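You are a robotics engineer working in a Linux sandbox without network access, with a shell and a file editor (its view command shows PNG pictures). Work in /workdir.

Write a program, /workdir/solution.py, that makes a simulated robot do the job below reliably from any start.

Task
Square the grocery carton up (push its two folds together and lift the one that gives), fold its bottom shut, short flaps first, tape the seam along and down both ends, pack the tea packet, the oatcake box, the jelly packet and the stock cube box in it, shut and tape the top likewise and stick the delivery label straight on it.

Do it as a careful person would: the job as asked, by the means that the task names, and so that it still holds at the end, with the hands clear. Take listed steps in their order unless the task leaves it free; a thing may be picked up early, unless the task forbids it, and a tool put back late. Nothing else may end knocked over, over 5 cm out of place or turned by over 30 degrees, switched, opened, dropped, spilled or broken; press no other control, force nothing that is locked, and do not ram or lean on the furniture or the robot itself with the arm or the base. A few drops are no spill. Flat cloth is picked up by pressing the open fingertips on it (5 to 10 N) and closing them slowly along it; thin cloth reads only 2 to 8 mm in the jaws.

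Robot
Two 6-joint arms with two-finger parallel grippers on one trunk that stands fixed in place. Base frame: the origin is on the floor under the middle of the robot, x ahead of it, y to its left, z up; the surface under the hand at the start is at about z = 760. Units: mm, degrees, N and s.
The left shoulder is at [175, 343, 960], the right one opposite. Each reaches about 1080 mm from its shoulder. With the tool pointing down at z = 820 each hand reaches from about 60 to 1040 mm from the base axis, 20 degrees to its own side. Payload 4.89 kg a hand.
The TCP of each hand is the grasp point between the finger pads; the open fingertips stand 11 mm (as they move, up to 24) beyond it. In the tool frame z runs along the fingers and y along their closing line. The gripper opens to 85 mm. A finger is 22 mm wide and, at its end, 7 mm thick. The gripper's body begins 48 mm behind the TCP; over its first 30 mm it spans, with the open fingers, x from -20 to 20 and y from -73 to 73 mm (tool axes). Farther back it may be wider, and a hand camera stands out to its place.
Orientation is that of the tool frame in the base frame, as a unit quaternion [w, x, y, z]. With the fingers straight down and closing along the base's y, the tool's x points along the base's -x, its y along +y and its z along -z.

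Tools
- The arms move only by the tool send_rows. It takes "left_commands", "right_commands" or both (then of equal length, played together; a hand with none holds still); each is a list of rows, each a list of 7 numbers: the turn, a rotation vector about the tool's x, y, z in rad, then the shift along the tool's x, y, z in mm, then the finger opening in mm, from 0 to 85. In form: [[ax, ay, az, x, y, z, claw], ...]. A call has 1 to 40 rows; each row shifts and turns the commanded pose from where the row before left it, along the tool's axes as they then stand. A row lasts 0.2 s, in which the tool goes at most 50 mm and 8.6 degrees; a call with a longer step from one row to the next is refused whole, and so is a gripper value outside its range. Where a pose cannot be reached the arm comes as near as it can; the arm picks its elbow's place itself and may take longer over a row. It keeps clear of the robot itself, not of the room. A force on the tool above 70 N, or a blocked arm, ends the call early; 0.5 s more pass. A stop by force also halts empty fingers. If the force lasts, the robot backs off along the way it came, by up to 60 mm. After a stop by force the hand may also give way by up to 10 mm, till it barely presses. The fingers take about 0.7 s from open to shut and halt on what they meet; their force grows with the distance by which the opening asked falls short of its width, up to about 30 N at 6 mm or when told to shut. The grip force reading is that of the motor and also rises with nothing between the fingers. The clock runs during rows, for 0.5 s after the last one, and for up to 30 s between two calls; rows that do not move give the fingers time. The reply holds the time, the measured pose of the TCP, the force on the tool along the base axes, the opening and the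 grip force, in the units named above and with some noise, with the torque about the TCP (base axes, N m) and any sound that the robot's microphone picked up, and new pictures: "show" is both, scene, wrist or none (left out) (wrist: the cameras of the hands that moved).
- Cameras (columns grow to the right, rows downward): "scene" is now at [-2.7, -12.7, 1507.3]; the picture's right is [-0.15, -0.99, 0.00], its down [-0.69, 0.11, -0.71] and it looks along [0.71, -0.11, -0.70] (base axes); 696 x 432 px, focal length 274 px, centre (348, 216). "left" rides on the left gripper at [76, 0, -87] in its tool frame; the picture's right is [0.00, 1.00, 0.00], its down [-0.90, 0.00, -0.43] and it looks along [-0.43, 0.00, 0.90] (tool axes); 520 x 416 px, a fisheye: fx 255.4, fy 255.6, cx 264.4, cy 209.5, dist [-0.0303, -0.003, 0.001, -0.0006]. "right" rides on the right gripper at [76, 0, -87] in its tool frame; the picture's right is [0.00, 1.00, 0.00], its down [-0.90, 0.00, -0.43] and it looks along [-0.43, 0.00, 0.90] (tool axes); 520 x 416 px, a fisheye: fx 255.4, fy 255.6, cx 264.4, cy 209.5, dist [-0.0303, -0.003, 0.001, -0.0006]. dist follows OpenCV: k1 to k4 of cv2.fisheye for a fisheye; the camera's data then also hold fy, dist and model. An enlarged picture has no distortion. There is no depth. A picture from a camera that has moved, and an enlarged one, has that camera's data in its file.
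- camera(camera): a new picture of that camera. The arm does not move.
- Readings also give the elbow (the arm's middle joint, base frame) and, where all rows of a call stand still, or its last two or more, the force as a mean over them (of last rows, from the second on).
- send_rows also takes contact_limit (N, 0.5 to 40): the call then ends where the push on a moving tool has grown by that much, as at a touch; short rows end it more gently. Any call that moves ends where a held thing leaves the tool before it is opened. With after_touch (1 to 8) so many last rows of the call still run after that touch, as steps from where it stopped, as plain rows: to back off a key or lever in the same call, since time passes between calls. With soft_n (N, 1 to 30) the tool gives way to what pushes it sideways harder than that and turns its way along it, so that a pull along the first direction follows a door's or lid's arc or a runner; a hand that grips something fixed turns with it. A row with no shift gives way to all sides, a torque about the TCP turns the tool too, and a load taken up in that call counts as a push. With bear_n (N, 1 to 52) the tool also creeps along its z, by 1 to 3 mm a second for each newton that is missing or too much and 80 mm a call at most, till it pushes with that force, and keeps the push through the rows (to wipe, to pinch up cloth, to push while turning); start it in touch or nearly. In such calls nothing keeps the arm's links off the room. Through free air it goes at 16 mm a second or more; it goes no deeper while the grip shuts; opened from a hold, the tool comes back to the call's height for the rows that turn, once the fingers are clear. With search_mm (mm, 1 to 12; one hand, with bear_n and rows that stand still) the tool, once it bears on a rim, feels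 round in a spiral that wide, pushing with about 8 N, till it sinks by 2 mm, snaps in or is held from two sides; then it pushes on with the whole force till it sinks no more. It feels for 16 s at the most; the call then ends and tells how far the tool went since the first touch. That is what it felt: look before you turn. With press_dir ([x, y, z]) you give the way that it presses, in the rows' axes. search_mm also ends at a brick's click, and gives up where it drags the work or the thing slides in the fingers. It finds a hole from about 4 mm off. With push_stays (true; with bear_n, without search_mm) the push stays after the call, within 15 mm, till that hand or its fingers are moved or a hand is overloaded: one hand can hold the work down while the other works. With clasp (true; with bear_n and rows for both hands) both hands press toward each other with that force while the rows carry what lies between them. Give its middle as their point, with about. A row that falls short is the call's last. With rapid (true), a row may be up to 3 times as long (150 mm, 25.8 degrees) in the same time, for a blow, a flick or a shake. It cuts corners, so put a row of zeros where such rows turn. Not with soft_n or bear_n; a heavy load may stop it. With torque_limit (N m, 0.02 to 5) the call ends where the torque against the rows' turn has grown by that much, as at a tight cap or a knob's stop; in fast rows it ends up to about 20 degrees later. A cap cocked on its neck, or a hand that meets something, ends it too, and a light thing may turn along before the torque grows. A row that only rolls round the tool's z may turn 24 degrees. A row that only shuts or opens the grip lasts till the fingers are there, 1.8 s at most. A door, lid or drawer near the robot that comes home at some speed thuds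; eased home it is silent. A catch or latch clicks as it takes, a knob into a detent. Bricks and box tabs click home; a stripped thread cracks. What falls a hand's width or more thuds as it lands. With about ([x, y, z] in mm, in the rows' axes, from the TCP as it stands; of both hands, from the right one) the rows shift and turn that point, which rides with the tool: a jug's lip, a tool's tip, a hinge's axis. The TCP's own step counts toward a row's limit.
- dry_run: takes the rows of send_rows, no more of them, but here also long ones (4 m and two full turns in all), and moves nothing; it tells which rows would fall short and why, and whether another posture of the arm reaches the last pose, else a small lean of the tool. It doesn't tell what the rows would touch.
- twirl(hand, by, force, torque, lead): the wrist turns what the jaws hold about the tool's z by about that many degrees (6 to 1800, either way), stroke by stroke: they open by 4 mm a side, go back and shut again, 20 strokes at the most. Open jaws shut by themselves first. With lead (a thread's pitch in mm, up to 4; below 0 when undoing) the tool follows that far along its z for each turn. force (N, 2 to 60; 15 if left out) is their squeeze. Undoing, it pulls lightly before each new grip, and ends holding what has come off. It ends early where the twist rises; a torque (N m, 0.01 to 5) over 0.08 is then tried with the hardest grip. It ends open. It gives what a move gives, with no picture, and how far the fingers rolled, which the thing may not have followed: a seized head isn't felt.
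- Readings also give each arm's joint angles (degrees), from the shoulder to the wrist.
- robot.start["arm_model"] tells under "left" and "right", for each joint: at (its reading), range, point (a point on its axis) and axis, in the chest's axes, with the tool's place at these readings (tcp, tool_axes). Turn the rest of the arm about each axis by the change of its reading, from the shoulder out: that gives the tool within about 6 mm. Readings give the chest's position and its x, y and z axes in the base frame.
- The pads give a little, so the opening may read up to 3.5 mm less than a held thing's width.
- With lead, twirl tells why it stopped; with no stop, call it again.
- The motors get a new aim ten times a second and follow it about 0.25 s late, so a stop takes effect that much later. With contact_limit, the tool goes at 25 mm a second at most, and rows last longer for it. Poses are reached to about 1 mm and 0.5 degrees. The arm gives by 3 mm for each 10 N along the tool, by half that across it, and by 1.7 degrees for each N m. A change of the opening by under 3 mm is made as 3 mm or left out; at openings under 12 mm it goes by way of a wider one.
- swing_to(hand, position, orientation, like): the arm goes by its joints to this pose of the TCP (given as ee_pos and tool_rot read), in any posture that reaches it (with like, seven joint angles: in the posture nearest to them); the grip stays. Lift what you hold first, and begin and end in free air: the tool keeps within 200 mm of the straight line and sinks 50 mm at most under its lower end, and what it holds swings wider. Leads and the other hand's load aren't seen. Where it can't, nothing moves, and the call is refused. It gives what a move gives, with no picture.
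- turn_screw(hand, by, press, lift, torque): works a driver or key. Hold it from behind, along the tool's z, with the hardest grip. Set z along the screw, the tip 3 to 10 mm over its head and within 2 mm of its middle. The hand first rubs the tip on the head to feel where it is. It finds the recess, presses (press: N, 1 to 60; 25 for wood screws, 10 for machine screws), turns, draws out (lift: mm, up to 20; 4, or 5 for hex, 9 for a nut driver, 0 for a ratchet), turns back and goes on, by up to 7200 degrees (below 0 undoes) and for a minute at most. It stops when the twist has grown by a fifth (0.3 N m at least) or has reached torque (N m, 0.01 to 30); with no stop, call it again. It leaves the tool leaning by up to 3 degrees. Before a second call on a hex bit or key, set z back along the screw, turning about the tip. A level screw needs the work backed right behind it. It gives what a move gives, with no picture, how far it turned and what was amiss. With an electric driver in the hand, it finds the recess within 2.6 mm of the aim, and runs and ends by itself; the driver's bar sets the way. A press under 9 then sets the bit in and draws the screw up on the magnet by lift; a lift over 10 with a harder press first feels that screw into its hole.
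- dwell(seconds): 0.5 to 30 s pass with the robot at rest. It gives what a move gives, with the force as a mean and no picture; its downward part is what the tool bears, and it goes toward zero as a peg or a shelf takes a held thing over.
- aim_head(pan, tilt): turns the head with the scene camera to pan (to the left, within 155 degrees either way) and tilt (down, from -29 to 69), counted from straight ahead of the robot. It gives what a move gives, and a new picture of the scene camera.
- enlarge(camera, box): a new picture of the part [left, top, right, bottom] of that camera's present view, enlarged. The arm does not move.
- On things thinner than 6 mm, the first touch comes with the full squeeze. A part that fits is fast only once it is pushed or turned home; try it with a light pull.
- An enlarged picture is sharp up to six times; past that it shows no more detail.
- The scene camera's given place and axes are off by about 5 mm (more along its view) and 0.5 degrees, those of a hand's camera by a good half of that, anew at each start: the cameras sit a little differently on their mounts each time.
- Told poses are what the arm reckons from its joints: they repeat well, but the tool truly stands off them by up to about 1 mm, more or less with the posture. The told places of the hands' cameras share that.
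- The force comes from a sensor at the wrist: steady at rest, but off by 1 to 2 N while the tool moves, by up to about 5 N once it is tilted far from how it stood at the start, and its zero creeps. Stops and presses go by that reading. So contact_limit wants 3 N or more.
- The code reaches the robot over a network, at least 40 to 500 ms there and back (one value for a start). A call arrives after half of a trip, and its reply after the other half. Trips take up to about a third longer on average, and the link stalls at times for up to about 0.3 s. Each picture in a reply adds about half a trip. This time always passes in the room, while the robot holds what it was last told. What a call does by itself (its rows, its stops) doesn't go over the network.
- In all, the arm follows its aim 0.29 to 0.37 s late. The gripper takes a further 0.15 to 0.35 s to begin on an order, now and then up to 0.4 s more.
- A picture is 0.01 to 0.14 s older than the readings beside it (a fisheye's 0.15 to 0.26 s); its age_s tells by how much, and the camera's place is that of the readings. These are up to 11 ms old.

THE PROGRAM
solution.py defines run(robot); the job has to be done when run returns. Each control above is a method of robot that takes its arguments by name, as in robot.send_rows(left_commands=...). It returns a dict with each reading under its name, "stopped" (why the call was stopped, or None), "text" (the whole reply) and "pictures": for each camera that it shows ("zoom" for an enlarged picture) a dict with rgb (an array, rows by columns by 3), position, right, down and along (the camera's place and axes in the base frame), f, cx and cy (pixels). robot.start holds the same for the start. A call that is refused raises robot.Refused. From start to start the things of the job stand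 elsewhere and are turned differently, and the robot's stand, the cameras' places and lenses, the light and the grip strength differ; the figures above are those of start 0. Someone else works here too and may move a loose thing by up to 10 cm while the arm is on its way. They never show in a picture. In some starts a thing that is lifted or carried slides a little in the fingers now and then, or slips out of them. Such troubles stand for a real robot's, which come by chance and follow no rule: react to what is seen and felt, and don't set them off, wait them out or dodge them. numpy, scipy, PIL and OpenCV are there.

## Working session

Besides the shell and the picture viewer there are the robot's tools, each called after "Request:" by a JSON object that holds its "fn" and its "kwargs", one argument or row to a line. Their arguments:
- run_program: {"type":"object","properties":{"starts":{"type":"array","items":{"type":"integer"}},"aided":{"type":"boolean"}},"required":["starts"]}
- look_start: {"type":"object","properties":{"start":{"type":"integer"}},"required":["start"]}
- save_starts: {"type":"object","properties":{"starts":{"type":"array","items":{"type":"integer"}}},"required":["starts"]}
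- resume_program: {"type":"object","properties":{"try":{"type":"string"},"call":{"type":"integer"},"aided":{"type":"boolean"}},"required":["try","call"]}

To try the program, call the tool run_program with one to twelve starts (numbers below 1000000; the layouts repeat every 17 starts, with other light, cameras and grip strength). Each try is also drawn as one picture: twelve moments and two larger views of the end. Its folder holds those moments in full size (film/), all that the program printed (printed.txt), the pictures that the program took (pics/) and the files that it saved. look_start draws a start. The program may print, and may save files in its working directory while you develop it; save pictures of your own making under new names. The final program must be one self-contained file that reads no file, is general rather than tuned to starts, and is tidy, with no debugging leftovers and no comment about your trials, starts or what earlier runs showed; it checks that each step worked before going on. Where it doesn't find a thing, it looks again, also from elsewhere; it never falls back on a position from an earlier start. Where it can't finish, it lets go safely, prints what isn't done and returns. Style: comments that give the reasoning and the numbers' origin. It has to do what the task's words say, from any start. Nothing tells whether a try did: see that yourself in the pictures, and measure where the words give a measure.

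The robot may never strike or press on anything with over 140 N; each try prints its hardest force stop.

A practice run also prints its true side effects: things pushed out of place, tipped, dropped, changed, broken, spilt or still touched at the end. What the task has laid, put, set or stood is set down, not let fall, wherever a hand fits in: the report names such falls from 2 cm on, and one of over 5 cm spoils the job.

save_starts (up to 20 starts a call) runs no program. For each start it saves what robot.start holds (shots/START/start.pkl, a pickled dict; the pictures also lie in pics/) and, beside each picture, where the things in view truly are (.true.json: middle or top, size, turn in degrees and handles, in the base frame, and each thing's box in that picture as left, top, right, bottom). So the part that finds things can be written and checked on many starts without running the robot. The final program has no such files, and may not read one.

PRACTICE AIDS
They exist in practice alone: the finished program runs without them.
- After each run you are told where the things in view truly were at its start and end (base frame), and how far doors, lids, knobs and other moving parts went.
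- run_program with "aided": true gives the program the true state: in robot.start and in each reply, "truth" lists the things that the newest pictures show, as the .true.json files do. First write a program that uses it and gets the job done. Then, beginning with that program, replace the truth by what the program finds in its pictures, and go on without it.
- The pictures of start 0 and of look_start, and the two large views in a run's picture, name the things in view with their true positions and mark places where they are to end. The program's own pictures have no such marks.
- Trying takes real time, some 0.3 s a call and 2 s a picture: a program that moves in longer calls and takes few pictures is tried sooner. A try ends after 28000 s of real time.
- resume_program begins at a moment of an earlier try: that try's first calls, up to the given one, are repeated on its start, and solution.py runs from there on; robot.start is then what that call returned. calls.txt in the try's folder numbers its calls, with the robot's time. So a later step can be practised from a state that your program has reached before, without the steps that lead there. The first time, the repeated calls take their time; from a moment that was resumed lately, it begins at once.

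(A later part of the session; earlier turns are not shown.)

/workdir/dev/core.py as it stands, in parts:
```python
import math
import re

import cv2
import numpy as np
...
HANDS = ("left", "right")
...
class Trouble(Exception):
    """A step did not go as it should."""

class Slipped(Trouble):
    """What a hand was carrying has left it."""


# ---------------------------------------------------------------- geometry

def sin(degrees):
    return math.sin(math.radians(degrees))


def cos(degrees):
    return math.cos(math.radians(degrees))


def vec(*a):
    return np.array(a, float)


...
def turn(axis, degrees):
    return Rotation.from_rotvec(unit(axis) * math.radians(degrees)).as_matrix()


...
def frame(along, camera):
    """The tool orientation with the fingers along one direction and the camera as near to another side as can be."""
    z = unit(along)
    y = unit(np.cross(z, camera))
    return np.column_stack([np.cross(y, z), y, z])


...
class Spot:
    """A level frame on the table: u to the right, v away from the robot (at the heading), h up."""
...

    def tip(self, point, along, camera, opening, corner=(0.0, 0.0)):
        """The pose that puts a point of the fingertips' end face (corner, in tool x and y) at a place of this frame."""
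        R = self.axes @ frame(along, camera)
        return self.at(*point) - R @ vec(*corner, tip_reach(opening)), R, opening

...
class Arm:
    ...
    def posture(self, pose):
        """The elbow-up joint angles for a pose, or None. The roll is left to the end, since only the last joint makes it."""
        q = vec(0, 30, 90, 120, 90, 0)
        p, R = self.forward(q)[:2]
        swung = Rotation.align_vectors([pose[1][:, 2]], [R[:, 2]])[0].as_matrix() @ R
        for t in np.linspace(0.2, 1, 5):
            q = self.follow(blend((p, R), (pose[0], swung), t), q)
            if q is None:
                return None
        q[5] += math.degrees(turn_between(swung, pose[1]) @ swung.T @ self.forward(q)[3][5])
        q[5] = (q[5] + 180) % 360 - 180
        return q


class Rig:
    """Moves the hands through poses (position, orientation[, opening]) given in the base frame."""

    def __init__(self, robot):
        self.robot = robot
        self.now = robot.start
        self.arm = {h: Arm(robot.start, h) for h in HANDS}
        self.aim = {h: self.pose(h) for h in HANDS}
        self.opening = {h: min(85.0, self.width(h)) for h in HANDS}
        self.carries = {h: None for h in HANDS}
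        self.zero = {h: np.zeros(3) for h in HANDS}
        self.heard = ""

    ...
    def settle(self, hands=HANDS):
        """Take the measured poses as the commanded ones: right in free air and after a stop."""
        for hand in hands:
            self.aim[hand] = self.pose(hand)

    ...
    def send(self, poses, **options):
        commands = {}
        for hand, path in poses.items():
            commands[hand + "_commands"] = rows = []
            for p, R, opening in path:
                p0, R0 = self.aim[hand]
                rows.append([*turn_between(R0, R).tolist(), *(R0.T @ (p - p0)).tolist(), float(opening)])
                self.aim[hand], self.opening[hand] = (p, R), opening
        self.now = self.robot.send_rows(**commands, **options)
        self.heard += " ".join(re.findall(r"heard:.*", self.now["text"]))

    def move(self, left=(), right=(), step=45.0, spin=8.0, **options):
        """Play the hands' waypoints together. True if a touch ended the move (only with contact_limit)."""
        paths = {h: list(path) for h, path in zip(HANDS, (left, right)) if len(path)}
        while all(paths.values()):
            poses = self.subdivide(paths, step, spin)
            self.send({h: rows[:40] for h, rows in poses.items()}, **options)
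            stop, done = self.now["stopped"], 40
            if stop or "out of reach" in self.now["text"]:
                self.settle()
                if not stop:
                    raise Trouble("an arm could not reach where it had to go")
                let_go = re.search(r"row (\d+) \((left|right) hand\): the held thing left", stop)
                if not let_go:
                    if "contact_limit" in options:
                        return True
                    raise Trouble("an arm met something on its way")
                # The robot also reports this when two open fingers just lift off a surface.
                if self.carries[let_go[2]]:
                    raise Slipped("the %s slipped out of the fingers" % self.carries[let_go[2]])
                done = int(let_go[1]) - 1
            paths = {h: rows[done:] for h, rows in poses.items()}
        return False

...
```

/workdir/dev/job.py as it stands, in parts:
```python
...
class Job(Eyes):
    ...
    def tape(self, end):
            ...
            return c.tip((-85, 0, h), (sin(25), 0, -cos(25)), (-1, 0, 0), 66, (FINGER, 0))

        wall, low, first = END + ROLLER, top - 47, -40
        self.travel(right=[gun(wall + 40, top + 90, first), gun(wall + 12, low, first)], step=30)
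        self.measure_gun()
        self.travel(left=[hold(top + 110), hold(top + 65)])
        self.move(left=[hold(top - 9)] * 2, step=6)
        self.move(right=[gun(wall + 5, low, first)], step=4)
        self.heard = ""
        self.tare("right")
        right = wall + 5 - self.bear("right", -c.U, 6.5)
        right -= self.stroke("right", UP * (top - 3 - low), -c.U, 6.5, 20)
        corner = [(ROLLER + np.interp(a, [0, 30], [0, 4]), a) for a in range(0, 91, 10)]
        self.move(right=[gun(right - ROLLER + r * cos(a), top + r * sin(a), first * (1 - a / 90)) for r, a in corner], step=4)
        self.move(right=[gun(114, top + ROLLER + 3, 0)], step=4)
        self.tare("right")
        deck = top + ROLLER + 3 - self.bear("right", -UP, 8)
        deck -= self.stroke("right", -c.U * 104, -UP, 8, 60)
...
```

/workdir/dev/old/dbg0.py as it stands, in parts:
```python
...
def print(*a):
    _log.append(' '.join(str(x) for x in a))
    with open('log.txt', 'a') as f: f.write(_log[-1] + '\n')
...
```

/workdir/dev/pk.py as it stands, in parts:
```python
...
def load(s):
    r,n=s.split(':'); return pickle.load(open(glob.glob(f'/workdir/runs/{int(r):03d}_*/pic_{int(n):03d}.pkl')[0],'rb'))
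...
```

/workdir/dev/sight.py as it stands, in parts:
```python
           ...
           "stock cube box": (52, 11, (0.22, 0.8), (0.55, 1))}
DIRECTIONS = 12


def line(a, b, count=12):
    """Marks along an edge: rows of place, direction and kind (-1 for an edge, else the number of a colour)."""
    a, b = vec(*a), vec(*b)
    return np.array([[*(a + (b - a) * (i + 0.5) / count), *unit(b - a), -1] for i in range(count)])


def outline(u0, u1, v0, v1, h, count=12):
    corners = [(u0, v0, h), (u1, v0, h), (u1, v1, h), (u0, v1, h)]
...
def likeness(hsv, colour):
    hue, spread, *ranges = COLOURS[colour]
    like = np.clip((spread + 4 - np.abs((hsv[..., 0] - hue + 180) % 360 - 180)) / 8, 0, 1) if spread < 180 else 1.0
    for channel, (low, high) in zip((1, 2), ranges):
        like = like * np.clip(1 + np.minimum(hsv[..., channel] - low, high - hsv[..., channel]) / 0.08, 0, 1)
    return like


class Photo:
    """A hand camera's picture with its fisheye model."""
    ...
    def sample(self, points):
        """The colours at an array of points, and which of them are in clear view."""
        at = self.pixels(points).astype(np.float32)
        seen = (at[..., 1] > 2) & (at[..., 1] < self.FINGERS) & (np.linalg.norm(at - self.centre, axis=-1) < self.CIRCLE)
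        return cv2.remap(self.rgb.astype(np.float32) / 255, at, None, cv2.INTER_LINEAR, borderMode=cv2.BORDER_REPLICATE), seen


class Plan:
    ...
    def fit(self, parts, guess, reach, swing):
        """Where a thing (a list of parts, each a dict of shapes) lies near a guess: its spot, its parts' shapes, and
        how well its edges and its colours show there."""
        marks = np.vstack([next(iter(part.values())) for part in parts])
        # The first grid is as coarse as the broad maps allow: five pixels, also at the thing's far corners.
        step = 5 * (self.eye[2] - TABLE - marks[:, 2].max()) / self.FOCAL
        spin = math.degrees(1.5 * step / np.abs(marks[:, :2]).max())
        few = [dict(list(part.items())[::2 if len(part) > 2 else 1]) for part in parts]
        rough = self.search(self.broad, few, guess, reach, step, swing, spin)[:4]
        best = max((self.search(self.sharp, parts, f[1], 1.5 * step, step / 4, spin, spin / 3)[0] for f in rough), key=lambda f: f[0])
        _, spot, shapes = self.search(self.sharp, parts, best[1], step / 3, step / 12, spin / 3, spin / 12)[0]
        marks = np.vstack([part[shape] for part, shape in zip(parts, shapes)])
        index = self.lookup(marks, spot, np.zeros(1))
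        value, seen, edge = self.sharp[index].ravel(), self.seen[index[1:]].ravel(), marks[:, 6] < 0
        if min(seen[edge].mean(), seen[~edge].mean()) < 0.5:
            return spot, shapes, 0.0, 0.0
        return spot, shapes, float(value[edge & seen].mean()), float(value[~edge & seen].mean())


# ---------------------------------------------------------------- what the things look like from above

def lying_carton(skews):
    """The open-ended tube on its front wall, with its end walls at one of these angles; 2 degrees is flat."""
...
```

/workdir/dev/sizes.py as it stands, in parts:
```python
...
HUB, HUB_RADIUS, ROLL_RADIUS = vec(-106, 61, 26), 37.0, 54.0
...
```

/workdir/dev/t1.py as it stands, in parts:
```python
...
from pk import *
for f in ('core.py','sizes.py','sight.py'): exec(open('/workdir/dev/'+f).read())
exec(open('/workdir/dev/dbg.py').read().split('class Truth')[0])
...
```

View /tmp/m.png

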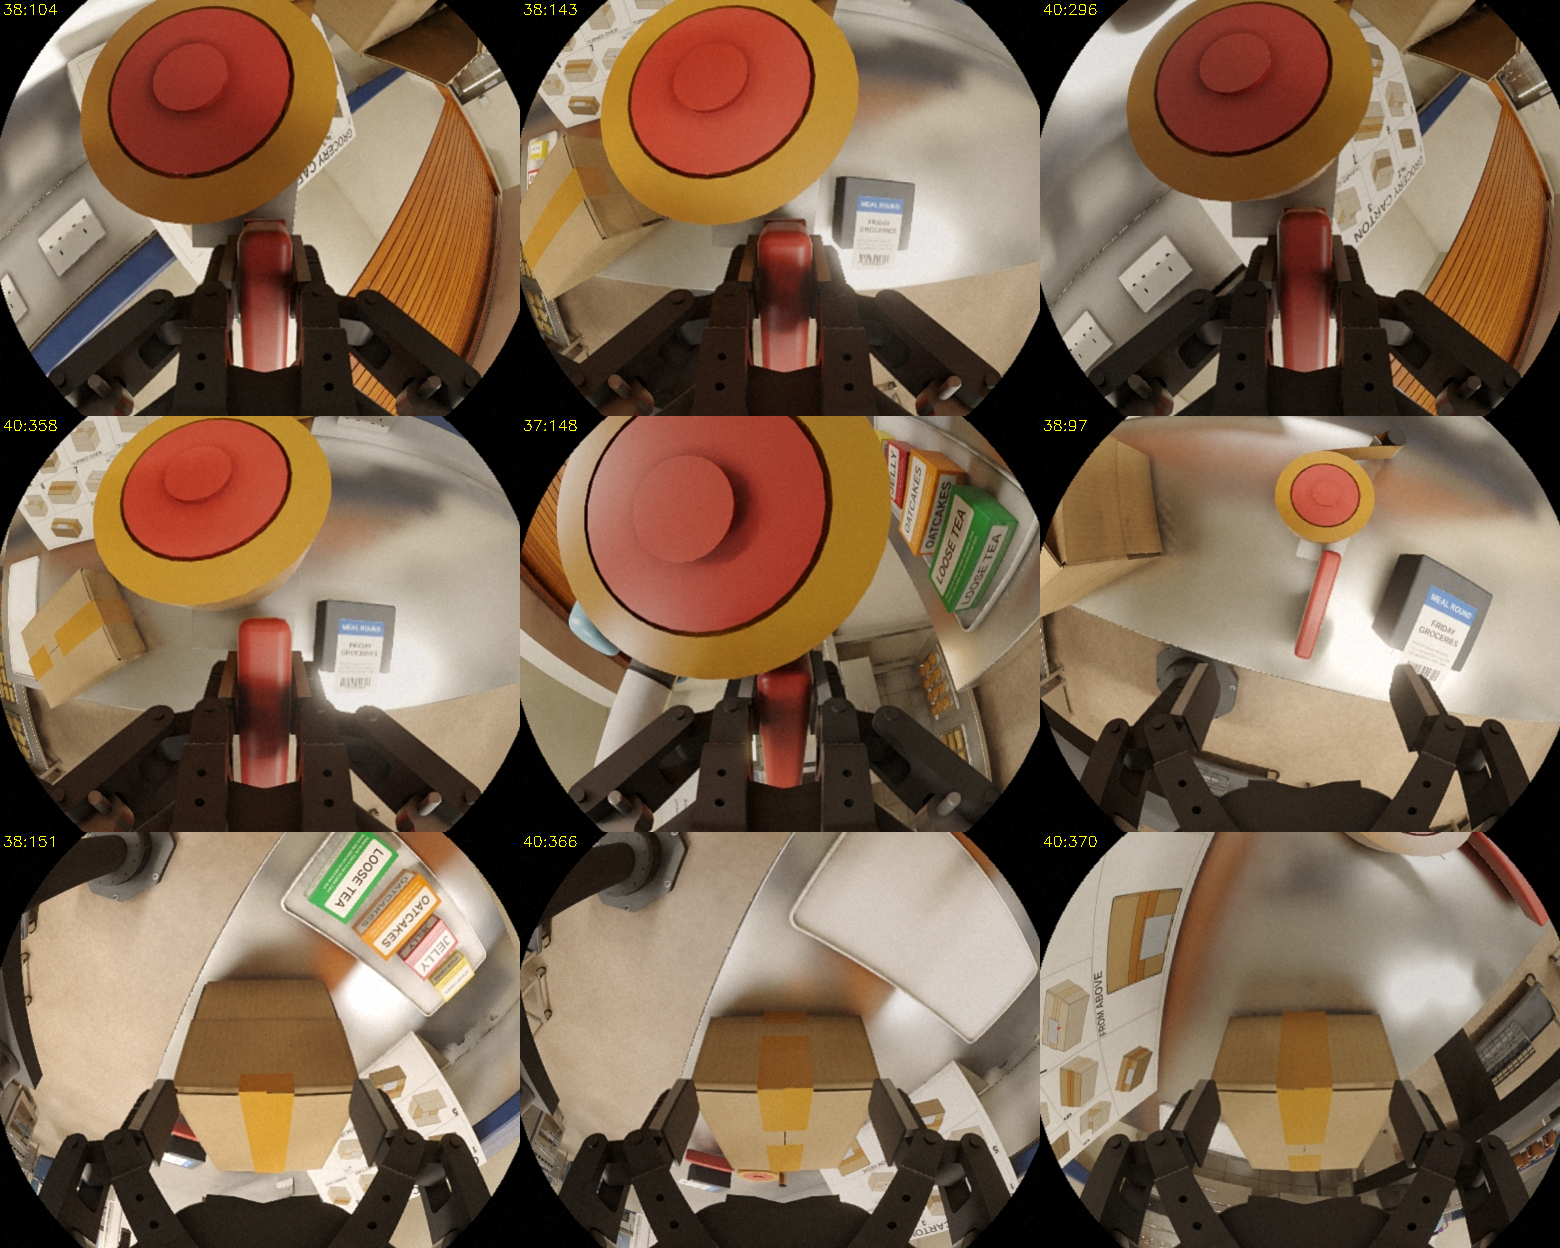

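```bash
cd /workdir; for r in 042 043; do echo "== $r"; awk '/^def trial/,0' runs/${r}_start0/solution.py; done; cut -c1-200 runs/042*/log.txt | head -70; ls runs/042*/*.pkl runs/043*/*.pkl
```

```text
== 042
def trial(g):
    L = getattr(g, 'label', Spot(674, -557, -4))
    def pinch(v, h=0, op=24): return L.tip((0, v, 75 + h), (0, sin(74), -cos(74)), (1, 0, 0), op)
    def look(): g.picture("right"); shot(g, (370, 150, 490, 225))
    g.travel(right=[pinch(-110, 120), pinch(-75, 8)])
    g.settle(); g.move(right=[(pinch(-39, 0, 0)[0], pinch(-39)[1], 24)] * 3, step=5); look()
    g.grip(right=0); look()
    g.move(right=[g.here("right", UP * 10)] * 3, step=2); look()
    g.move(right=[g.here("right", UP * 20)] * 3, step=2); look()
    g.move(right=[g.here("right", UP * 40 - L.V * 10)] * 3, step=4); look()
    g.move(right=[g.here("right", UP * 80)] * 5, step=10); look()


def run(robot):
    trial(mid(robot, '040_start0', 15, 372))
== 043
def trial(g):
    c = g.carton = g.carton if hasattr(g, 'label') else Spot(702.5, -51, 27)
    top = 105.5
    def look():
        r = shot(g, (255, 140, 385, 235))
        if 'truth' in r:
            t = truth(r).get('delivery label'); log('   LABEL', t and (fmt(c.local(np.array(t['centre']))), t['yaw'], t['tilt'], t['foot_top_z']))
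    def hold(u, h, p, op=0): return c.tip((u, -46, top + h), (-sin(p), 0, -cos(p)), (0, 1, 0), op)
    def press(u, h, op=44): return c.tip((u, -46, top + h), (sin(20), 0, -cos(20)), (-1, 0, 0), op, (FINGER, 0))
    g.opening['right'] = 0.0
    g.travel(right=[shifted(g.here("right"), UP * 60), hold(60, 170, 70), hold(32, 75, 70)], step=30); look()
    for u, h, p in ((32, 56, 70), (34, 45, 68), (36, 35, 65), (37, 25, 61), (37, 16, 57)):
        g.move(right=[hold(u, h, p)] * 3, step=3); look()
    g.travel(left=[press(-40, 150), press(-35, 12)])
    g.tare("left"); g.bear("left", -UP, 8, 22); look()
    g.move(right=[hold(37, 20, 57, 14)] * 5); look()
    for u in (47, 57, 70, 90):
        g.move(right=[hold(u, 20 + (u - 37) * 0.3, 57, 14)] * 3, step=3); look()
    g.move(right=[hold(150, 120, 57, 14)] * 3); look()


def run(robot):
    trial(mid(robot, '040_start0', 15, 391))
373 t1032 trial:882 |r 578,-550,849 F-0.9,-1.7,-0.1 w24
374 t1034 trial:883 |r 612,-553,842 F-0.8,-1.6,-0.1 w24
375 t0 look:881<trial:883 camera rw=89
376 t0 shot:812<look:881 enlarge rw=89
377 t1037 grip:260<trial:884 |r 612,-553,846 e0.4,0.1,4.2 F1.6,-1.9,11.4 w1
378 t0 look:881<trial:884 camera rw=89
379 t0 shot:812<look:881 enlarge rw=89
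380 t1039 trial:885 |r 612,-552,852 F-0.9,-1.7,-0.1 w0
381 t0 look:881<trial:885 camera rw=89
382 t0 shot:812<look:881 enlarge rw=89
383 t1042 trial:886 |r 612,-553,872 F-0.8,-1.4,-0.4 w0
384 t0 look:881<trial:886 camera rw=89
385 t0 shot:812<look:881 enlarge rw=89
386 t1046 trial:887 |r 601,-552,911 F-0.6,-1.8,-0.3 w0
387 t0 look:881<trial:887 camera rw=89
388 t0 shot:812<look:881 enlarge rw=89
389 t1049 trial:888 |r 601,-552,991 F-0.9,-1.7,-0.1 w0
390 t0 look:881<trial:888 camera 
391 t0 shot:812<look:881 enlarge 
runs/042_start0/pic_375.pkl
runs/042_start0/pic_376.pkl
runs/042_start0/pic_378.pkl
runs/042_start0/pic_379.pkl
runs/042_start0/pic_381.pkl
runs/042_start0/pic_382.pkl
runs/042_start0/pic_384.pkl
runs/042_start0/pic_385.pkl
runs/042_start0/pic_387.pkl
runs/042_start0/pic_388.pkl
runs/042_start0/pic_390.pkl
runs/042_start0/pic_391.pkl
runs/043_start0/pic_394.pkl
runs/043_start0/pic_396.pkl
runs/043_start0/pic_398.pkl
runs/043_start0/pic_400.pkl
runs/043_start0/pic_402.pkl
runs/043_start0/pic_404.pkl
runs/043_start0/pic_412.pkl
runs/043_start0/pic_414.pkl
runs/043_start0/pic_416.pkl
runs/043_start0/pic_418.pkl
runs/043_start0/pic_420.pkl
runs/043_start0/pic_422.pkl
runs/043_start0/pic_424.pkl
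```

```bash
cd /workdir; cut -c1-200 runs/043*/log.txt | head -70; grep STEP runs/0{33,36,38,39,40}*/log.txt | cut -c1-120
```

```text
392 t1058 trial:888 |r 690,-186,1045 F0.2,0.5,1.1 w0
393 t1060 trial:888 |r 687,-121,949 F-0.3,0.7,0.5 w0
394 t0 shot:812<look:882 enlarge btf=88 bw=91 ftf=88 ltf=90 lw=89 rtf=90 rw=89
   LABEL ('1.7,-45.2,158.0', 26.0, 34, [889.0, 948.0])
395 t1062 trial:890 |r 687,-122,930 F0.1,0.7,0.5 w0
396 t0 shot:812<look:882 enlarge btf=88 bw=91 ftf=88 ltf=90 lw=89 rtf=90 rw=89
   LABEL ('1.7,-45.2,139.0', 26.0, 35, [869.0, 929.0])
397 t1064 trial:890 |r 688,-122,920 F0.0,0.8,0.8 w0
398 t0 shot:812<look:882 enlarge btf=88 bw=91 ftf=88 ltf=90 lw=89 rtf=90 rw=89
   LABEL ('1.2,-43.8,132.0', 26.0, 29, [866.0, 918.0])
399 t1066 trial:890 |r 689,-124,912 e1.7,-0.3,0.9 F0.0,0.5,0.8 w0
400 t0 shot:812<look:882 enlarge btf=88 bw=91 ftf=88 ltf=90 lw=89 rtf=90 rw=89
   LABEL ('0.3,-43.4,128.0', 26.0, 23, [866.0, 910.0])
401 t1068 trial:890 |r 689,-124,903 F0.2,0.5,1.2 w0
402 t0 shot:812<look:882 enlarge btf=88 bw=91 ftf=88 ltf=90 lw=89 rtf=90 rw=89
   LABEL ('-0.1,-44.3,123.0', 26.0, 17, [866.0, 900.0])
403 t1070 trial:890 |r 688,-124,895 F0.2,0.1,0.8 w0
404 t0 shot:812<look:882 enlarge btf=88 bw=91 ftf=88 ltf=90 lw=89 rtf=90 rw=89
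   LABEL ('-0.6,-45.2,119.0', 26.0, 7, [866.0, 893.0])
405 t1074 trial:891 |l 648,-44,902 F1.1,-0.3,1.9 w44
406 t1075 tare:271<trial:892 |l 648,-44,902 F0.9,-0.1,1.6 w44
407 t1076 bear:291<trial:892 |l 647,-44,899 F0.6,0.1,2.0 w44
408 t1078 bear:291<trial:892 |l 647,-44,896 F0.9,0.1,1.6 w44
409 t1079 bear:291<trial:892 |l 647,-43,893 F1.2,0.2,1.7 w44
410 t1081 bear:291<trial:892 |l 647,-44,892 e0.5,-0.2,1.9 F0.4,0.3,4.4 w44
411 t1082 bear:291<trial:892 |l 648,-43,891 e0.9,-0.1,4.0 F1.4,0.1,9.1 w44
412 t0 shot:812<look:882 enlarge btf=88 bw=91 ftf=88 ltf=90 lw=89 rtf=90 rw=89
   LABEL ('-0.6,-45.2,119.0', 26.0, 7, [866.0, 893.0])
413 t1084 trial:893 |l 648,-43,891 e0.9,-0.1,4.0 F1.2,-0.1,8.9 w44 |r 689,-124,899 F0.3,0.4,0.7 w14
414 t0 shot:812<look:882 enlarge btf=88 bw=91 ftf=88 ltf=90 lw=89 rtf=90 rw=89
   LABEL ('0.8,-44.7,118.0', 26.0, 12, [865.0, 890.0])
415 t1086 trial:895 |l 648,-43,891 e0.9,-0.1,4.0 F1.4,0.3,8.8 w44 |r 693,-133,902 F-0.1,0.7,0.9 w14
416 t0 shot:812<look:882 enlarge btf=88 bw=91 ftf=88 ltf=90 lw=89 rtf=90 rw=89
   LABEL ('0.8,-44.7,116.0', 26.0, 10, [865.0, 887.0])
417 t1088 trial:895 |l 648,-43,891 e0.8,-0.0,3.9 F1.0,0.3,9.0 w44 |r 697,-141,905 F-0.2,1.0,0.6 w14
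418 t0 shot:812<look:882 enlarge btf=88 bw=91 ftf=88 ltf=90 lw=89 rtf=90 rw=89
   LABEL ('2.1,-44.3,108.0', 26.0, 5, [865.0, 871.0])
419 t1090 trial:895 |l 648,-43,891 e0.8,-0.0,3.9 F0.8,0.3,8.7 w44 |r 704,-153,909 F-0.1,0.7,0.4 w14
420 t0 shot:812<look:882 enlarge btf=88 bw=91 ftf=88 ltf=90 lw=89 rtf=90 rw=89
   LABEL ('2.1,-44.3,108.0', 26.0, 5, [865.0, 871.0])
421 t1092 trial:895 |l 648,-43,891 e0.8,-0.0,3.9 F0.8,0.0,8.8 w44 |r 712,-170,915 F0.2,0.6,0.3 w14
422 t0 shot:812<look:882 enlarge btf=88 bw=91 ftf=88 ltf=90 lw=89 rtf=90 rw=89
   LABEL ('2.1,-44.3,108.0', 26.0, 5, [865.0, 871.0])
423 t1094 trial:896 |l 648,-43,891 e1.0,0.1,3.9 F1.3,0.1,7.8 w44 |r 739,-224,999 F0.4,0.5,0.9 w14
424 t0 shot:812<look:882 enlarge btf=88 bw=91 ftf=88 ltf=90 lw=89 rtf=90 rw=89
   LABEL ('2.1,-44.3,108.0', 26.0, 5, [865.0, 871.0])
runs/033_start0/log.txt:==== STEP 0 look round from call 0 real 35612
runs/033_start0/log.txt:==== STEP 1 open the carton from call 8 real 35636
runs/033_start0/log.txt:==== STEP 2 square the carton from call 28 real 35723
runs/033_start0/log.txt:==== STEP 3 stand it bottom up from call 41 real 35773
runs/033_start0/log.txt:==== STEP 4 set it from call 55 real 35816
runs/033_start0/log.txt:==== STEP 5 fold the bottom flaps from call 66 real 35845
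runs/036_start0/log.txt:==== STEP 5 fold the bottom flaps from call 66 real 37374
runs/036_start0/log.txt:==== STEP 6 tape the bottom from call 91 real 37476
runs/036_start0/log.txt:==== STEP 7 turn it upright from call 156 real 37740
runs/038_start0/log.txt:==== STEP 6 tape the bottom from call 91 real 38558
runs/038_start0/log.txt:==== STEP 7 turn it upright from call 157 real 38816
runs/038_start0/log.txt:==== STEP 8 pack the tea packet from call 184 real 38892
runs/038_start0/log.txt:==== STEP 9 pack the oatcake box from call 201 real 38945
runs/038_start0/log.txt:==== STEP 10 pack the jelly packet from call 216 real 38991
runs/039_start0/log.txt:==== STEP 10 pack the jelly packet from call 216 real 40110
runs/039_start0/log.txt:==== STEP 11 pack the stock cube box from call 232 real 40165
runs/039_start0/log.txt:==== STEP 12 set it from call 247 real 40214
runs/039_start0/log.txt:==== STEP 13 fold the top flaps from call 258 real 40240
runs/039_start0/log.txt:==== STEP 14 tape the top from call 283 real 40359
runs/040_start0/log.txt:==== STEP 14 tape the top from call 283 real 40770
runs/040_start0/log.txt:==== STEP 15 stick the label on from call 372 real 41125
```

```bash
cd /workdir; sed -n 100,135p runs/038*/log.txt | cut -c1-170; sed -n 1,70p runs/039*/log.txt | cut -c1-190
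```

```text
186 t510 view:299<find_box:321 |l 600,-33,1038 F0.2,-0.3,0.6 w85
187 t0 view:300<find_box:321 camera bbf=90 btf=1 bw=91 ftf=0 in [672.0, -31.0, 768.0] y-90.0 ltf=0 lw=89 rbf=90 rtf=0 rw=89
188 t516 rest:367<pack:704 |l 560,400,1100 F-0.2,-0.2,0.3 w85
189 t522 view:299<find_good:309 |l 572,272,901 F0.0,-0.3,0.6 w85
190 t0 view:300<find_good:309 camera bbf=90 btf=1 bw=91 fbf=90 ftf=0 lbf=90 ltf=0 lw=89 rtf=0
191 t526 pack:711 |l 641,238,844 F-0.6,-0.2,0.4 w70
192 t528 touch:264<pack:712 |l 641,238,800 F0.0,-0.1,0.7 w70
193 t530 grip:259<pack:714 |l 641,238,800 F-0.5,-0.3,1.3 w51
194 t532 pack:716 |l 631,238,845 F0.1,0.0,-0.7 w51
195 t537 pack:720 |l 671,8,1007 e-0.9,-1.0,-1.5 F0.0,0.0,-1.1 w51
196 t546 touch:264<pack:722 |l 672,9,808 e-0.5,0.1,-2.5 F-0.1,-0.3,-0.4 w51
197 t547 touch:264<pack:722 |l 672,9,803 e-0.3,-0.2,2.8 F-0.3,0.2,0.9 w51 stopped in row 2 (left hand): TOUCH
198 t549 grip:259<pack:726 |l 672,9,803 F-0.1,0.1,0.6 w64
199 t551 pack:727 |l 671,8,1009 F-0.3,-0.3,0.2 w64
200 t554 rest:367<pack:729 |l 560,401,1099 F0.2,-0.7,0.2 w85
201 t0 shot:792 enlarge btf=1 ltf=0 lw=89 rtf=0 rw=89
==== STEP 9 pack the oatcake box from call 201 real 38945
202 t560 view:299<find_box:321 |l 602,-31,1039 F0.5,-0.7,0.7 w85
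203 t0 view:300<find_box:321 camera bbf=90 btf=1 bw=91 ftf=0 in [672.0, -31.0, 768.0] y-90.0 lbf=90 ltf=0 lw=89 rtf=0 rw=89
204 t566 rest:367<pack:704 |l 559,401,1100 F-0.1,-1.0,0.3 w85
205 t572 view:299<find_good:309 |l 653,274,901 F0.0,-0.4,1.1 w85
206 t0 view:300<find_good:309 camera bbf=90 btf=1 bw=91 fbf=90 ftf=0 lbf=90 ltf=0 lw=89 rtf=0
207 t576 pack:711 |l 719,237,846 F-0.2,0.1,0.4 w68
208 t578 touch:264<pack:712 |l 719,237,802 F-0.1,-0.2,0.9 w68
209 t580 grip:259<pack:714 |l 719,237,802 F-0.6,0.0,0.4 w49
210 t582 pack:716 |l 709,239,846 F0.4,-0.1,-1.2 w49
211 t586 pack:720 |l 671,8,1010 F-0.3,-0.1,-1.1 w49
212 t594 touch:264<pack:722 |l 672,8,845 e-0.5,-0.9,4.2 F0.1,0.0,1.1 w49 stopped in row 34 (left hand): TOUCH
213 t596 grip:259<pack:726 |l 671,8,845 F0.0,0.0,0.7 w62
214 t598 pack:727 |l 672,9,1010 F-0.2,-0.6,0.7 w62
215 t601 rest:367<pack:729 |l 560,401,1099 F0.7,-0.1,0.6 w85
216 t0 shot:792 enlarge btf=1 ltf=0 lw=89 rtf=0 rw=89
==== STEP 10 pack the jelly packet from call 216 real 38991
217 t607 view:299<find_box:321 |l 602,-32,1041 F-0.1,-0.8,0.6 w85
218 t0 view:300<find_box:321 camera bbf=90 btf=1 bw=91 ftf=0 lbf=90 ltf=0 lw=89 rbf=90 rtf=0 rw=89
Traceback (most recent call last):
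==== STEP 10 pack the jelly packet from call 216 real 40110
217 t608 view:299<find_box:321 |l 600,-31,1040 F-0.1,-0.6,0.7 w85
218 t0 view:300<find_box:321 camera bbf=90 btf=1 bw=91 ftf=0 lbf=90 ltf=0 lw=89 rbf=90 rtf=0 rw=89
219 t614 rest:367<pack:704 |l 560,400,1102 F0.4,-0.4,0.7 w85
220 t619 view:299<find_good:309 |l 729,271,901 e-1.7,-1.8,0.2 F0.0,-0.5,0.7 w85
221 t0 view:300<find_good:309 camera bbf=90 btf=1 bw=91 fbf=90 ftf=0 lbf=90 ltf=0 lw=89 rtf=0
222 t628 pack:711 |l 798,261,832 F-0.4,-0.5,0.4 w72
223 t630 touch:264<pack:712 |l 799,261,788 F-0.2,-0.3,0.8 w72
224 t632 grip:259<pack:714 |l 798,260,788 F0.1,-0.4,0.5 w54
225 t634 pack:716 |l 789,261,833 F0.1,-0.2,-1.3 w54
226 t639 pack:720 |l 669,-83,996 e-1.7,-0.3,-0.1 F-0.1,-0.3,-0.7 w54
227 t647 touch:264<pack:722 |l 669,-83,796 F0.1,-0.2,-0.4 w54
228 t648 touch:264<pack:722 |l 669,-83,792 e-1.6,0.1,3.6 F-0.2,-0.5,0.9 w54 stopped in row 2 (left hand): TOUCH
229 t650 grip:259<pack:726 |l 669,-83,792 F-0.2,-0.8,0.4 w66
230 t653 pack:727 |l 670,-82,997 F-0.2,0.1,0.2 w66
231 t656 rest:367<pack:729 |l 558,400,1102 e-1.7,-0.5,1.1 F0.2,-0.3,0.6 w85
232 t0 shot:792 enlarge btf=1 ltf=0 lw=89 rtf=0 rw=89
==== STEP 11 pack the stock cube box from call 232 real 40165
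233 t662 view:299<find_box:321 |l 602,-32,1040 e1.7,0.1,-0.3 F0.5,-0.6,0.8 w85
234 t0 view:300<find_box:321 camera bbf=90 btf=1 bw=91 ftf=0 lbf=90 ltf=0 lw=89 rbf=90 rtf=0 rw=89
235 t667 rest:367<pack:704 |l 560,400,1101 F0.1,-0.3,0.3 w85
236 t673 view:299<find_good:309 |l 810,271,900 F0.3,-0.6,1.0 w85
237 t0 view:300<find_good:309 camera bbf=90 btf=1 fbf=90 ftf=0 lbf=90 ltf=0 lw=89 rtf=0
238 t681 pack:711 |l 877,259,831 F-0.2,-0.4,0.0 w66
239 t684 touch:264<pack:712 |l 878,258,789 F-0.2,-0.9,2.5 w66
240 t686 grip:259<pack:714 |l 879,258,792 e1.2,0.5,4.1 F2.5,-0.5,7.3 w47
241 t688 pack:716 |l 867,259,832 F0.3,0.3,-1.0 w47
242 t692 pack:720 |l 670,-83,997 F0.5,-0.2,-0.4 w47
243 t700 touch:264<pack:722 |l 671,-83,826 e0.4,-0.0,10.5 F0.2,-0.4,-0.4 w47 stopped in row 37 (left hand): TOUCH
244 t702 grip:259<pack:726 |l 671,-83,826 F0.0,-0.4,0.2 w60
245 t704 pack:727 |l 669,-84,996 F0.3,0.0,0.2 w60
246 t708 rest:367<pack:729 |l 560,400,1101 F0.3,-0.8,0.4 w85
247 t0 shot:792 enlarge btf=1 ltf=0 lw=89 rtf=0 rw=89
==== STEP 12 set it from call 247 real 40214
248 t713 view:299<find_box:321 |l 599,-33,1039 F0.1,-0.5,0.5 w85
249 t0 view:300<find_box:321 camera bbf=90 btf=1 bw=91 ftf=0 lbf=90 ltf=0 lw=89 rbf=90 rtf=0 rw=89
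250 t719 clasp_and_carry:527<bring_to_work:540 |l 671,123,820 F0.8,0.0,2.3 w70 |r 668,-189,820 F-0.8,-0.5,1.8 w70
251 t721 clasp_and_carry:529<bring_to_work:540 |l 671,108,821 e0.7,8.5,0.4 F1.9,2.2,2.0 w70 |r 668,-175,820 e0.7,-8.7,-0.0 F-0.3,-1.5,1.9 w70 stopped in row 10 (left hand): TOUCH
252 t723 clasp_and_carry:533<bring_to_work:540 |l 671,108,820 e0.6,1.6,-0.0 F3.8,5.6,3.2 w71 |r 668,-174,820 e0.1,-2.1,-0.2 F-2.3,-7.0,2.0 w71
253 t724 carry:474<clasp_and_carry:534 |l 670,108,830 e-0.4,1.8,-1.9 F2.3,6.1,-0.3 w70 |r 667,-174,831 e-0.4,-2.2,-1.4 F-2.1,-6.3,-1.6 w71
254 t727 carry:475<clasp_and_carry:534 |l 628,85,831 F-1.6,5.2,4.9 w71 |r 760,-164,832 e0.6,-2.2,1.5 F0.7,-5.5,2.1 w71
255 t728 carry:476<clasp_and_carry:534 |l 628,85,828 e-0.9,1.6,15.5 F0.4,2.2,1.1 w70 |r 760,-164,830 e0.7,-2.4,17.4 F1.8,-3.7,0.3 w70 stopped in row 4 (right hand): TOUCH
256 t729 clasp_and_carry:536<bring_to_work:540 |l 622,96,829 e0.9,-2.0,1.4 F1.1,-1.0,2.3 w70 |r 767,-175,830 e-0.5,2.1,0.0 F-0.3,-0.1,1.3 w70
257 t732 clasp_and_carry:537<bring_to_work:540 |l 562,109,1051 F0.7,-1.7,1.8 w70 |r 744,-230,1049 e1.3,2.2,-0.8 F-0.6,-0.4,1.5 w70
258 t0 shot:792 enlarge btf=1 bw=91 ftf=0 lbf=90 ltf=0 lw=89 rbf=90 rtf=0 rw=89
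==== STEP 13 fold the top flaps from call 258 real 40240
259 t737 rest:367<find_box:320 |l 560,399,1100 F0.1,-0.4,0.2 w85 |r 558,-399,1100 e-2.2,0.6,-0.1 F-0.1,-0.1,-0.2 w85
260 t742 view:299<find_box:321 |l 636,-71,1041 e2.6,0.6,0.8 F0.2,-0.8,0.3 w85
261 t0 view:300<find_box:321 camera bbf=90 btf=1 bw=91 ftf=0 lbf=90 ltf=0 lw=89 rbf=90 rtf=0 rw=89
262 t748 fold_flaps:582 |l 625,100,943 F1.1,-0.2,1.8 w60 |r 766,-177,943 F-0.3,-0.3,0.7 w60
263 t754 fold_flaps:585 |l 669,17,876 e0.5,0.3,1.7 F1.0,1.7,4.9 w60 |r 725,-94,877 e0.7,-0.4,2.2 F0.1,-0.9,4.4 w61
264 t757 fold_flaps:587 |l 652,49,935 F0.3,-0.3,1.5 w60 |r 740,-125,936 F-0.1,-0.2,0.5 w60
265 t758 fold_flaps:588 |l 646,61,1010 F0.6,-0.2,1.0 w60 |r 746,-139,1011 F0.4,0.0,0.2 w60
266 t762 fold_flaps:590 |l 684,73,929 F0.6,-0.1,3.0 w0 |r 674,-96,928 F0.7,-0.1,-0.8 w85
267 t768 fold_flaps:592 |l 698,47,882 F1.0,-0.7,5.0 w0 |r 654,-60,872 F1.1,-0.4,1.5 w85
268 t770 fold_flaps:594 |l 674,92,997 F1.0,0.1,2.1 w0
269 t775 fold_flaps:595 |l 699,149,924 F1.0,-0.4,4.2 w36
270 t777 fold_flaps:596 |l 726,95,925 F0.9,0.2,4.0 w36
271 t779 grip:259<fold_flaps:597 |l 726,95,925 F2.4,1.2,3.8 w4
272 t782 fold_flaps:600 |l 680,72,898 F-1.0,3.9,6.4 w4
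273 t784 fold_flaps:601 |l 680,72,898 F-0.9,0.5,7.2 w4 |r 663,-77,991 F0.8,0.2,-1.2 w85
274 t788 press_down:605<fold_flaps:609 |l 680,71,898 F-1.2,0.0,7.8 w4 |r 625,-150,957 F0.0,-0.3,1.1 w0
275 t795 press_down:606<fold_flaps:609 |l 681,71,898 F1.8,1.0,6.4 w4 |r 701,-111,886 e0.0,0.5,3.1 F-1.2,-0.8,7.9 w0
276 t798 fold_flaps:610 |l 701,82,918 F0.3,2.2,4.3 w4 |r 701,-111,886 e0.1,0.5,3.1 F-1.1,-1.1,8.0 w0
277 t799 grip:259<fold_flaps:611 |l 700,81,918 F0.9,-0.9,4.0 w30 |r 701,-111,886 e0.1,0.5,3.1 F-1.1,-0.6,8.2 w0
278 t802 fold_flaps:612 |l 674,135,988 F1.0,-0.8,3.4 w30 |r 701,-111,886 e0.1,0.5,3.1 F-0.4,-1.1,7.4 w0
279 t806 press_down:605<fold_flaps:613 |l 741,60,957 F0.7,0.2,2.3 w0 |r 701,-111,886 e0.1,0.5,3.1 F-1.0,-0.5,7.9 w0
280 t814 press_down:606<fold_flaps:613 |l 691,35,887 e-0.4,0.7,3.6 F3.9,2.0,8.1 w0 |r 701,-111,886 e0.1,0.5,3.1 F-0.9,-0.7,8.1 w0
281 t816 fold_flaps:614 |l 723,51,947 F1.0,-0.5,2.0 w0 |r 668,-128,947 F0.1,0.3,0.8 w0
282 t817 fold_flaps:615 |l 687,123,1007 F1.3,0.4,2.5 w0 |r 704,-199,1007 F0.3,0.5,0.8 w0
```

```bash
cd /workdir/dev; cp job.py core.py sight.py dbg.py fake.py old/ 2>/dev/null; mkdir -p old/v2; cp *.py old/v2/
python3 - <<'E'
import re
s=open('core.py').read()
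s=s.replace("import math\nimport re\n","import math\nimport re\nfrom collections import namedtuple\n")
s=s.replace('''class Slipped(Trouble):
    """What a hand was carrying has left it."""


''','')
s=s.replace('''    def tip(self, point''','''    def towards(self, other, t):
        return Spot(self.x + (other.x - self.x) * t, self.y + (other.y - self.y) * t, self.heading + (other.heading - self.heading) * t)

    def apart(self, other):
        return math.hypot(other.x - self.x, other.y - self.y)

    def tip(self, point''')
s=s.replace('''        q[5] = (q[5] + 180) % 360 - 180
        return q
''','''        q[5] = (q[5] + 180) % 360 - 180
        return q

    def reaches(self, pose):
        """Whether the arm gets there with some room at each joint's end and without its elbow stretched."""
        q = self.posture(pose)
        return q is not None and q[2] > 25 and bool(np.all((q > self.range[:, 0] + 4) & (q < self.range[:, 1] - 4)))
''')
s=s.replace('''            if stop or "out of reach" in self.now["text"]:
                self.settle()
''','''            if stop or "out of reach" in self.now["text"]:
                # A stop makes the robot forget what both hands were told, so a resting hand's push has to be given anew.
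                resting = {h: [self.aim[h]] * len(poses[next(iter(poses))]) for h in HANDS}
                poses = {**resting, **poses}
                self.settle()
''')
s=s.replace('''                if self.carries[let_go[2]]:
                    raise Slipped("the %s slipped out of the fingers" % self.carries[let_go[2]])
''','''                if self.carries[let_go[2]]:
                    raise Trouble("the %s slipped out of the fingers" % self.carries.pop(let_go[2]))
''').replace('if self.carries[let_go[2]]:','if let_go[2] in self.carries:')
s=s.replace("self.carries = {h: None for h in HANDS}","self.carries = {}")
s=s.replace('''        self.heard = ""
''','').replace('''        self.heard += " ".join(re.findall(r"heard:.*", self.now["text"]))
''','')
open('core.py','w').write(s)

s=open('sight.py').read()
s=s.replace("DIRECTIONS = 12\n",'''DIRECTIONS = 12


class Sighting(namedtuple("Sighting", "spot shapes edges colours")):
    """Where a thing seems to lie, the shapes of its parts, and how well its edges and its colours show there (0 to 1)."""

    @property
    def clear(self):
        return self.edges > 0.52 and self.colours > 0.6
''',1)
s=s.replace('''        """Where a thing (a list of parts, each a dict of shapes) lies near a guess: its spot, its parts' shapes, and
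        how well its edges and its colours show there."""''','''        """Seek a thing (a list of parts, each a dict of shapes) within `reach` mm and `swing` degrees of a guess."""''')
s=s.replace("return spot, shapes, 0.0, 0.0","return Sighting(spot, shapes, 0.0, 0.0)").replace("return spot, shapes, float(value[edge & seen].mean()), float(value[~edge & seen].mean())","return Sighting(spot, shapes, value[edge & seen].mean(), value[~edge & seen].mean())")
s=s.replace('''

# ---------------------------------------------------------------- what the things look like''','''

def find_hub(photo, hub, axes):
    """The middle of the tape gun's hub and the gun's axes, from the dark ring between the red hub and the roll.

    Between two fingers the gun can slide, and turn about their closing line only: four unknowns.
    """
    bearing, radius = np.arange(0, 2 * math.pi, 0.08)[:, None], np.arange(10, 64, 0.2)
    for _ in range(3):
        points = hub + np.dstack([radius * np.cos(bearing), radius * np.sin(bearing)]) @ axes[:, :2].T
        rgb, seen = photo.sample(points)
        hsv = cv2.cvtColor(cv2.blur(rgb, (5, 1)), cv2.COLOR_RGB2HSV)
        inside, outside = np.roll(hsv, 15, 1), np.roll(hsv, -15, 1)
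        ring = (np.minimum(inside, outside) - hsv)[..., 2] * likeness(inside, "red") * likeness(outside, "tape") * seen
        rays = (points[np.arange(len(ring)), ring.argmax(1)] - photo.eye)[ring.max(1) > 0.04]
        if len(rays) < len(ring) / 3:
            return None

        def misfit(x):
            middle, normal = hub + x[:3] - photo.eye, turn(axes[:, 1], x[3]) @ axes[:, 2]
            return np.linalg.norm(rays * (middle @ normal / (rays @ normal))[:, None] - middle, axis=1) - HUB_RADIUS

        x = least_squares(misfit, np.zeros(4), loss="soft_l1", f_scale=0.3).x
        hub, axes = hub + x[:3], turn(axes[:, 1], x[3]) @ axes
    return hub, axes


# ---------------------------------------------------------------- what the things look like''')
open('sight.py','w').write(s)
E
cat > t2.py <<'E'
exec(open('/workdir/dev/t1.py').read().split("if __name__")[0])
GUN_GRIP = vec(-188, 33, 7); G = frame((sin(20), 0, -cos(20)), (1, 0, 0))
for s in ('38:104','38:143','40:296','40:358'):
    d=load(s); n=d['now']; w,x,y,z=n['right_tool_rot']; R=Rotation.from_quat([x,y,z,w]).as_matrix(); p=np.array(n['right_ee_pos'])
    hub,axes=find_hub(Photo(d['pic'],0),p+R@G.T@(HUB-GUN_GRIP),R@G.T)
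    t=d['truth']['red tape gun']; ce,ha=np.array(t['centre']),np.array(t['handles'][0])
    a=R.T@axes[:,0]; e=R.T@(ce-ha)
    print(s,'delta',math.degrees(math.atan2(a[2],a[0])),'true',math.degrees(math.atan2(e[2],e[0])),'handle in gun',axes.T@(ha-hub)+HUB,'centre',axes.T@(ce-hub)+HUB)
E
python3 t2.py
```

```text
38:104 delta 20.08019508679897 true 19.646269884470122 handle in gun [-238.2   32.9   -2. ] centre [-144.6   50.3   -1.3]
38:143 delta 19.772922149173038 true 20.070129767536976 handle in gun [-238.    34.8   -0.9] centre [-144.2   51.3   -1.4]
40:296 delta 22.840680294489776 true 22.48577414580364 handle in gun [-237.4   32.9   -2. ] centre [-143.8   50.7   -1.4]
40:358 delta 25.019504427715276 true 25.232388282031746 handle in gun [-238.4   34.4   -0.7] centre [-144.5   51.9   -1. ]
```

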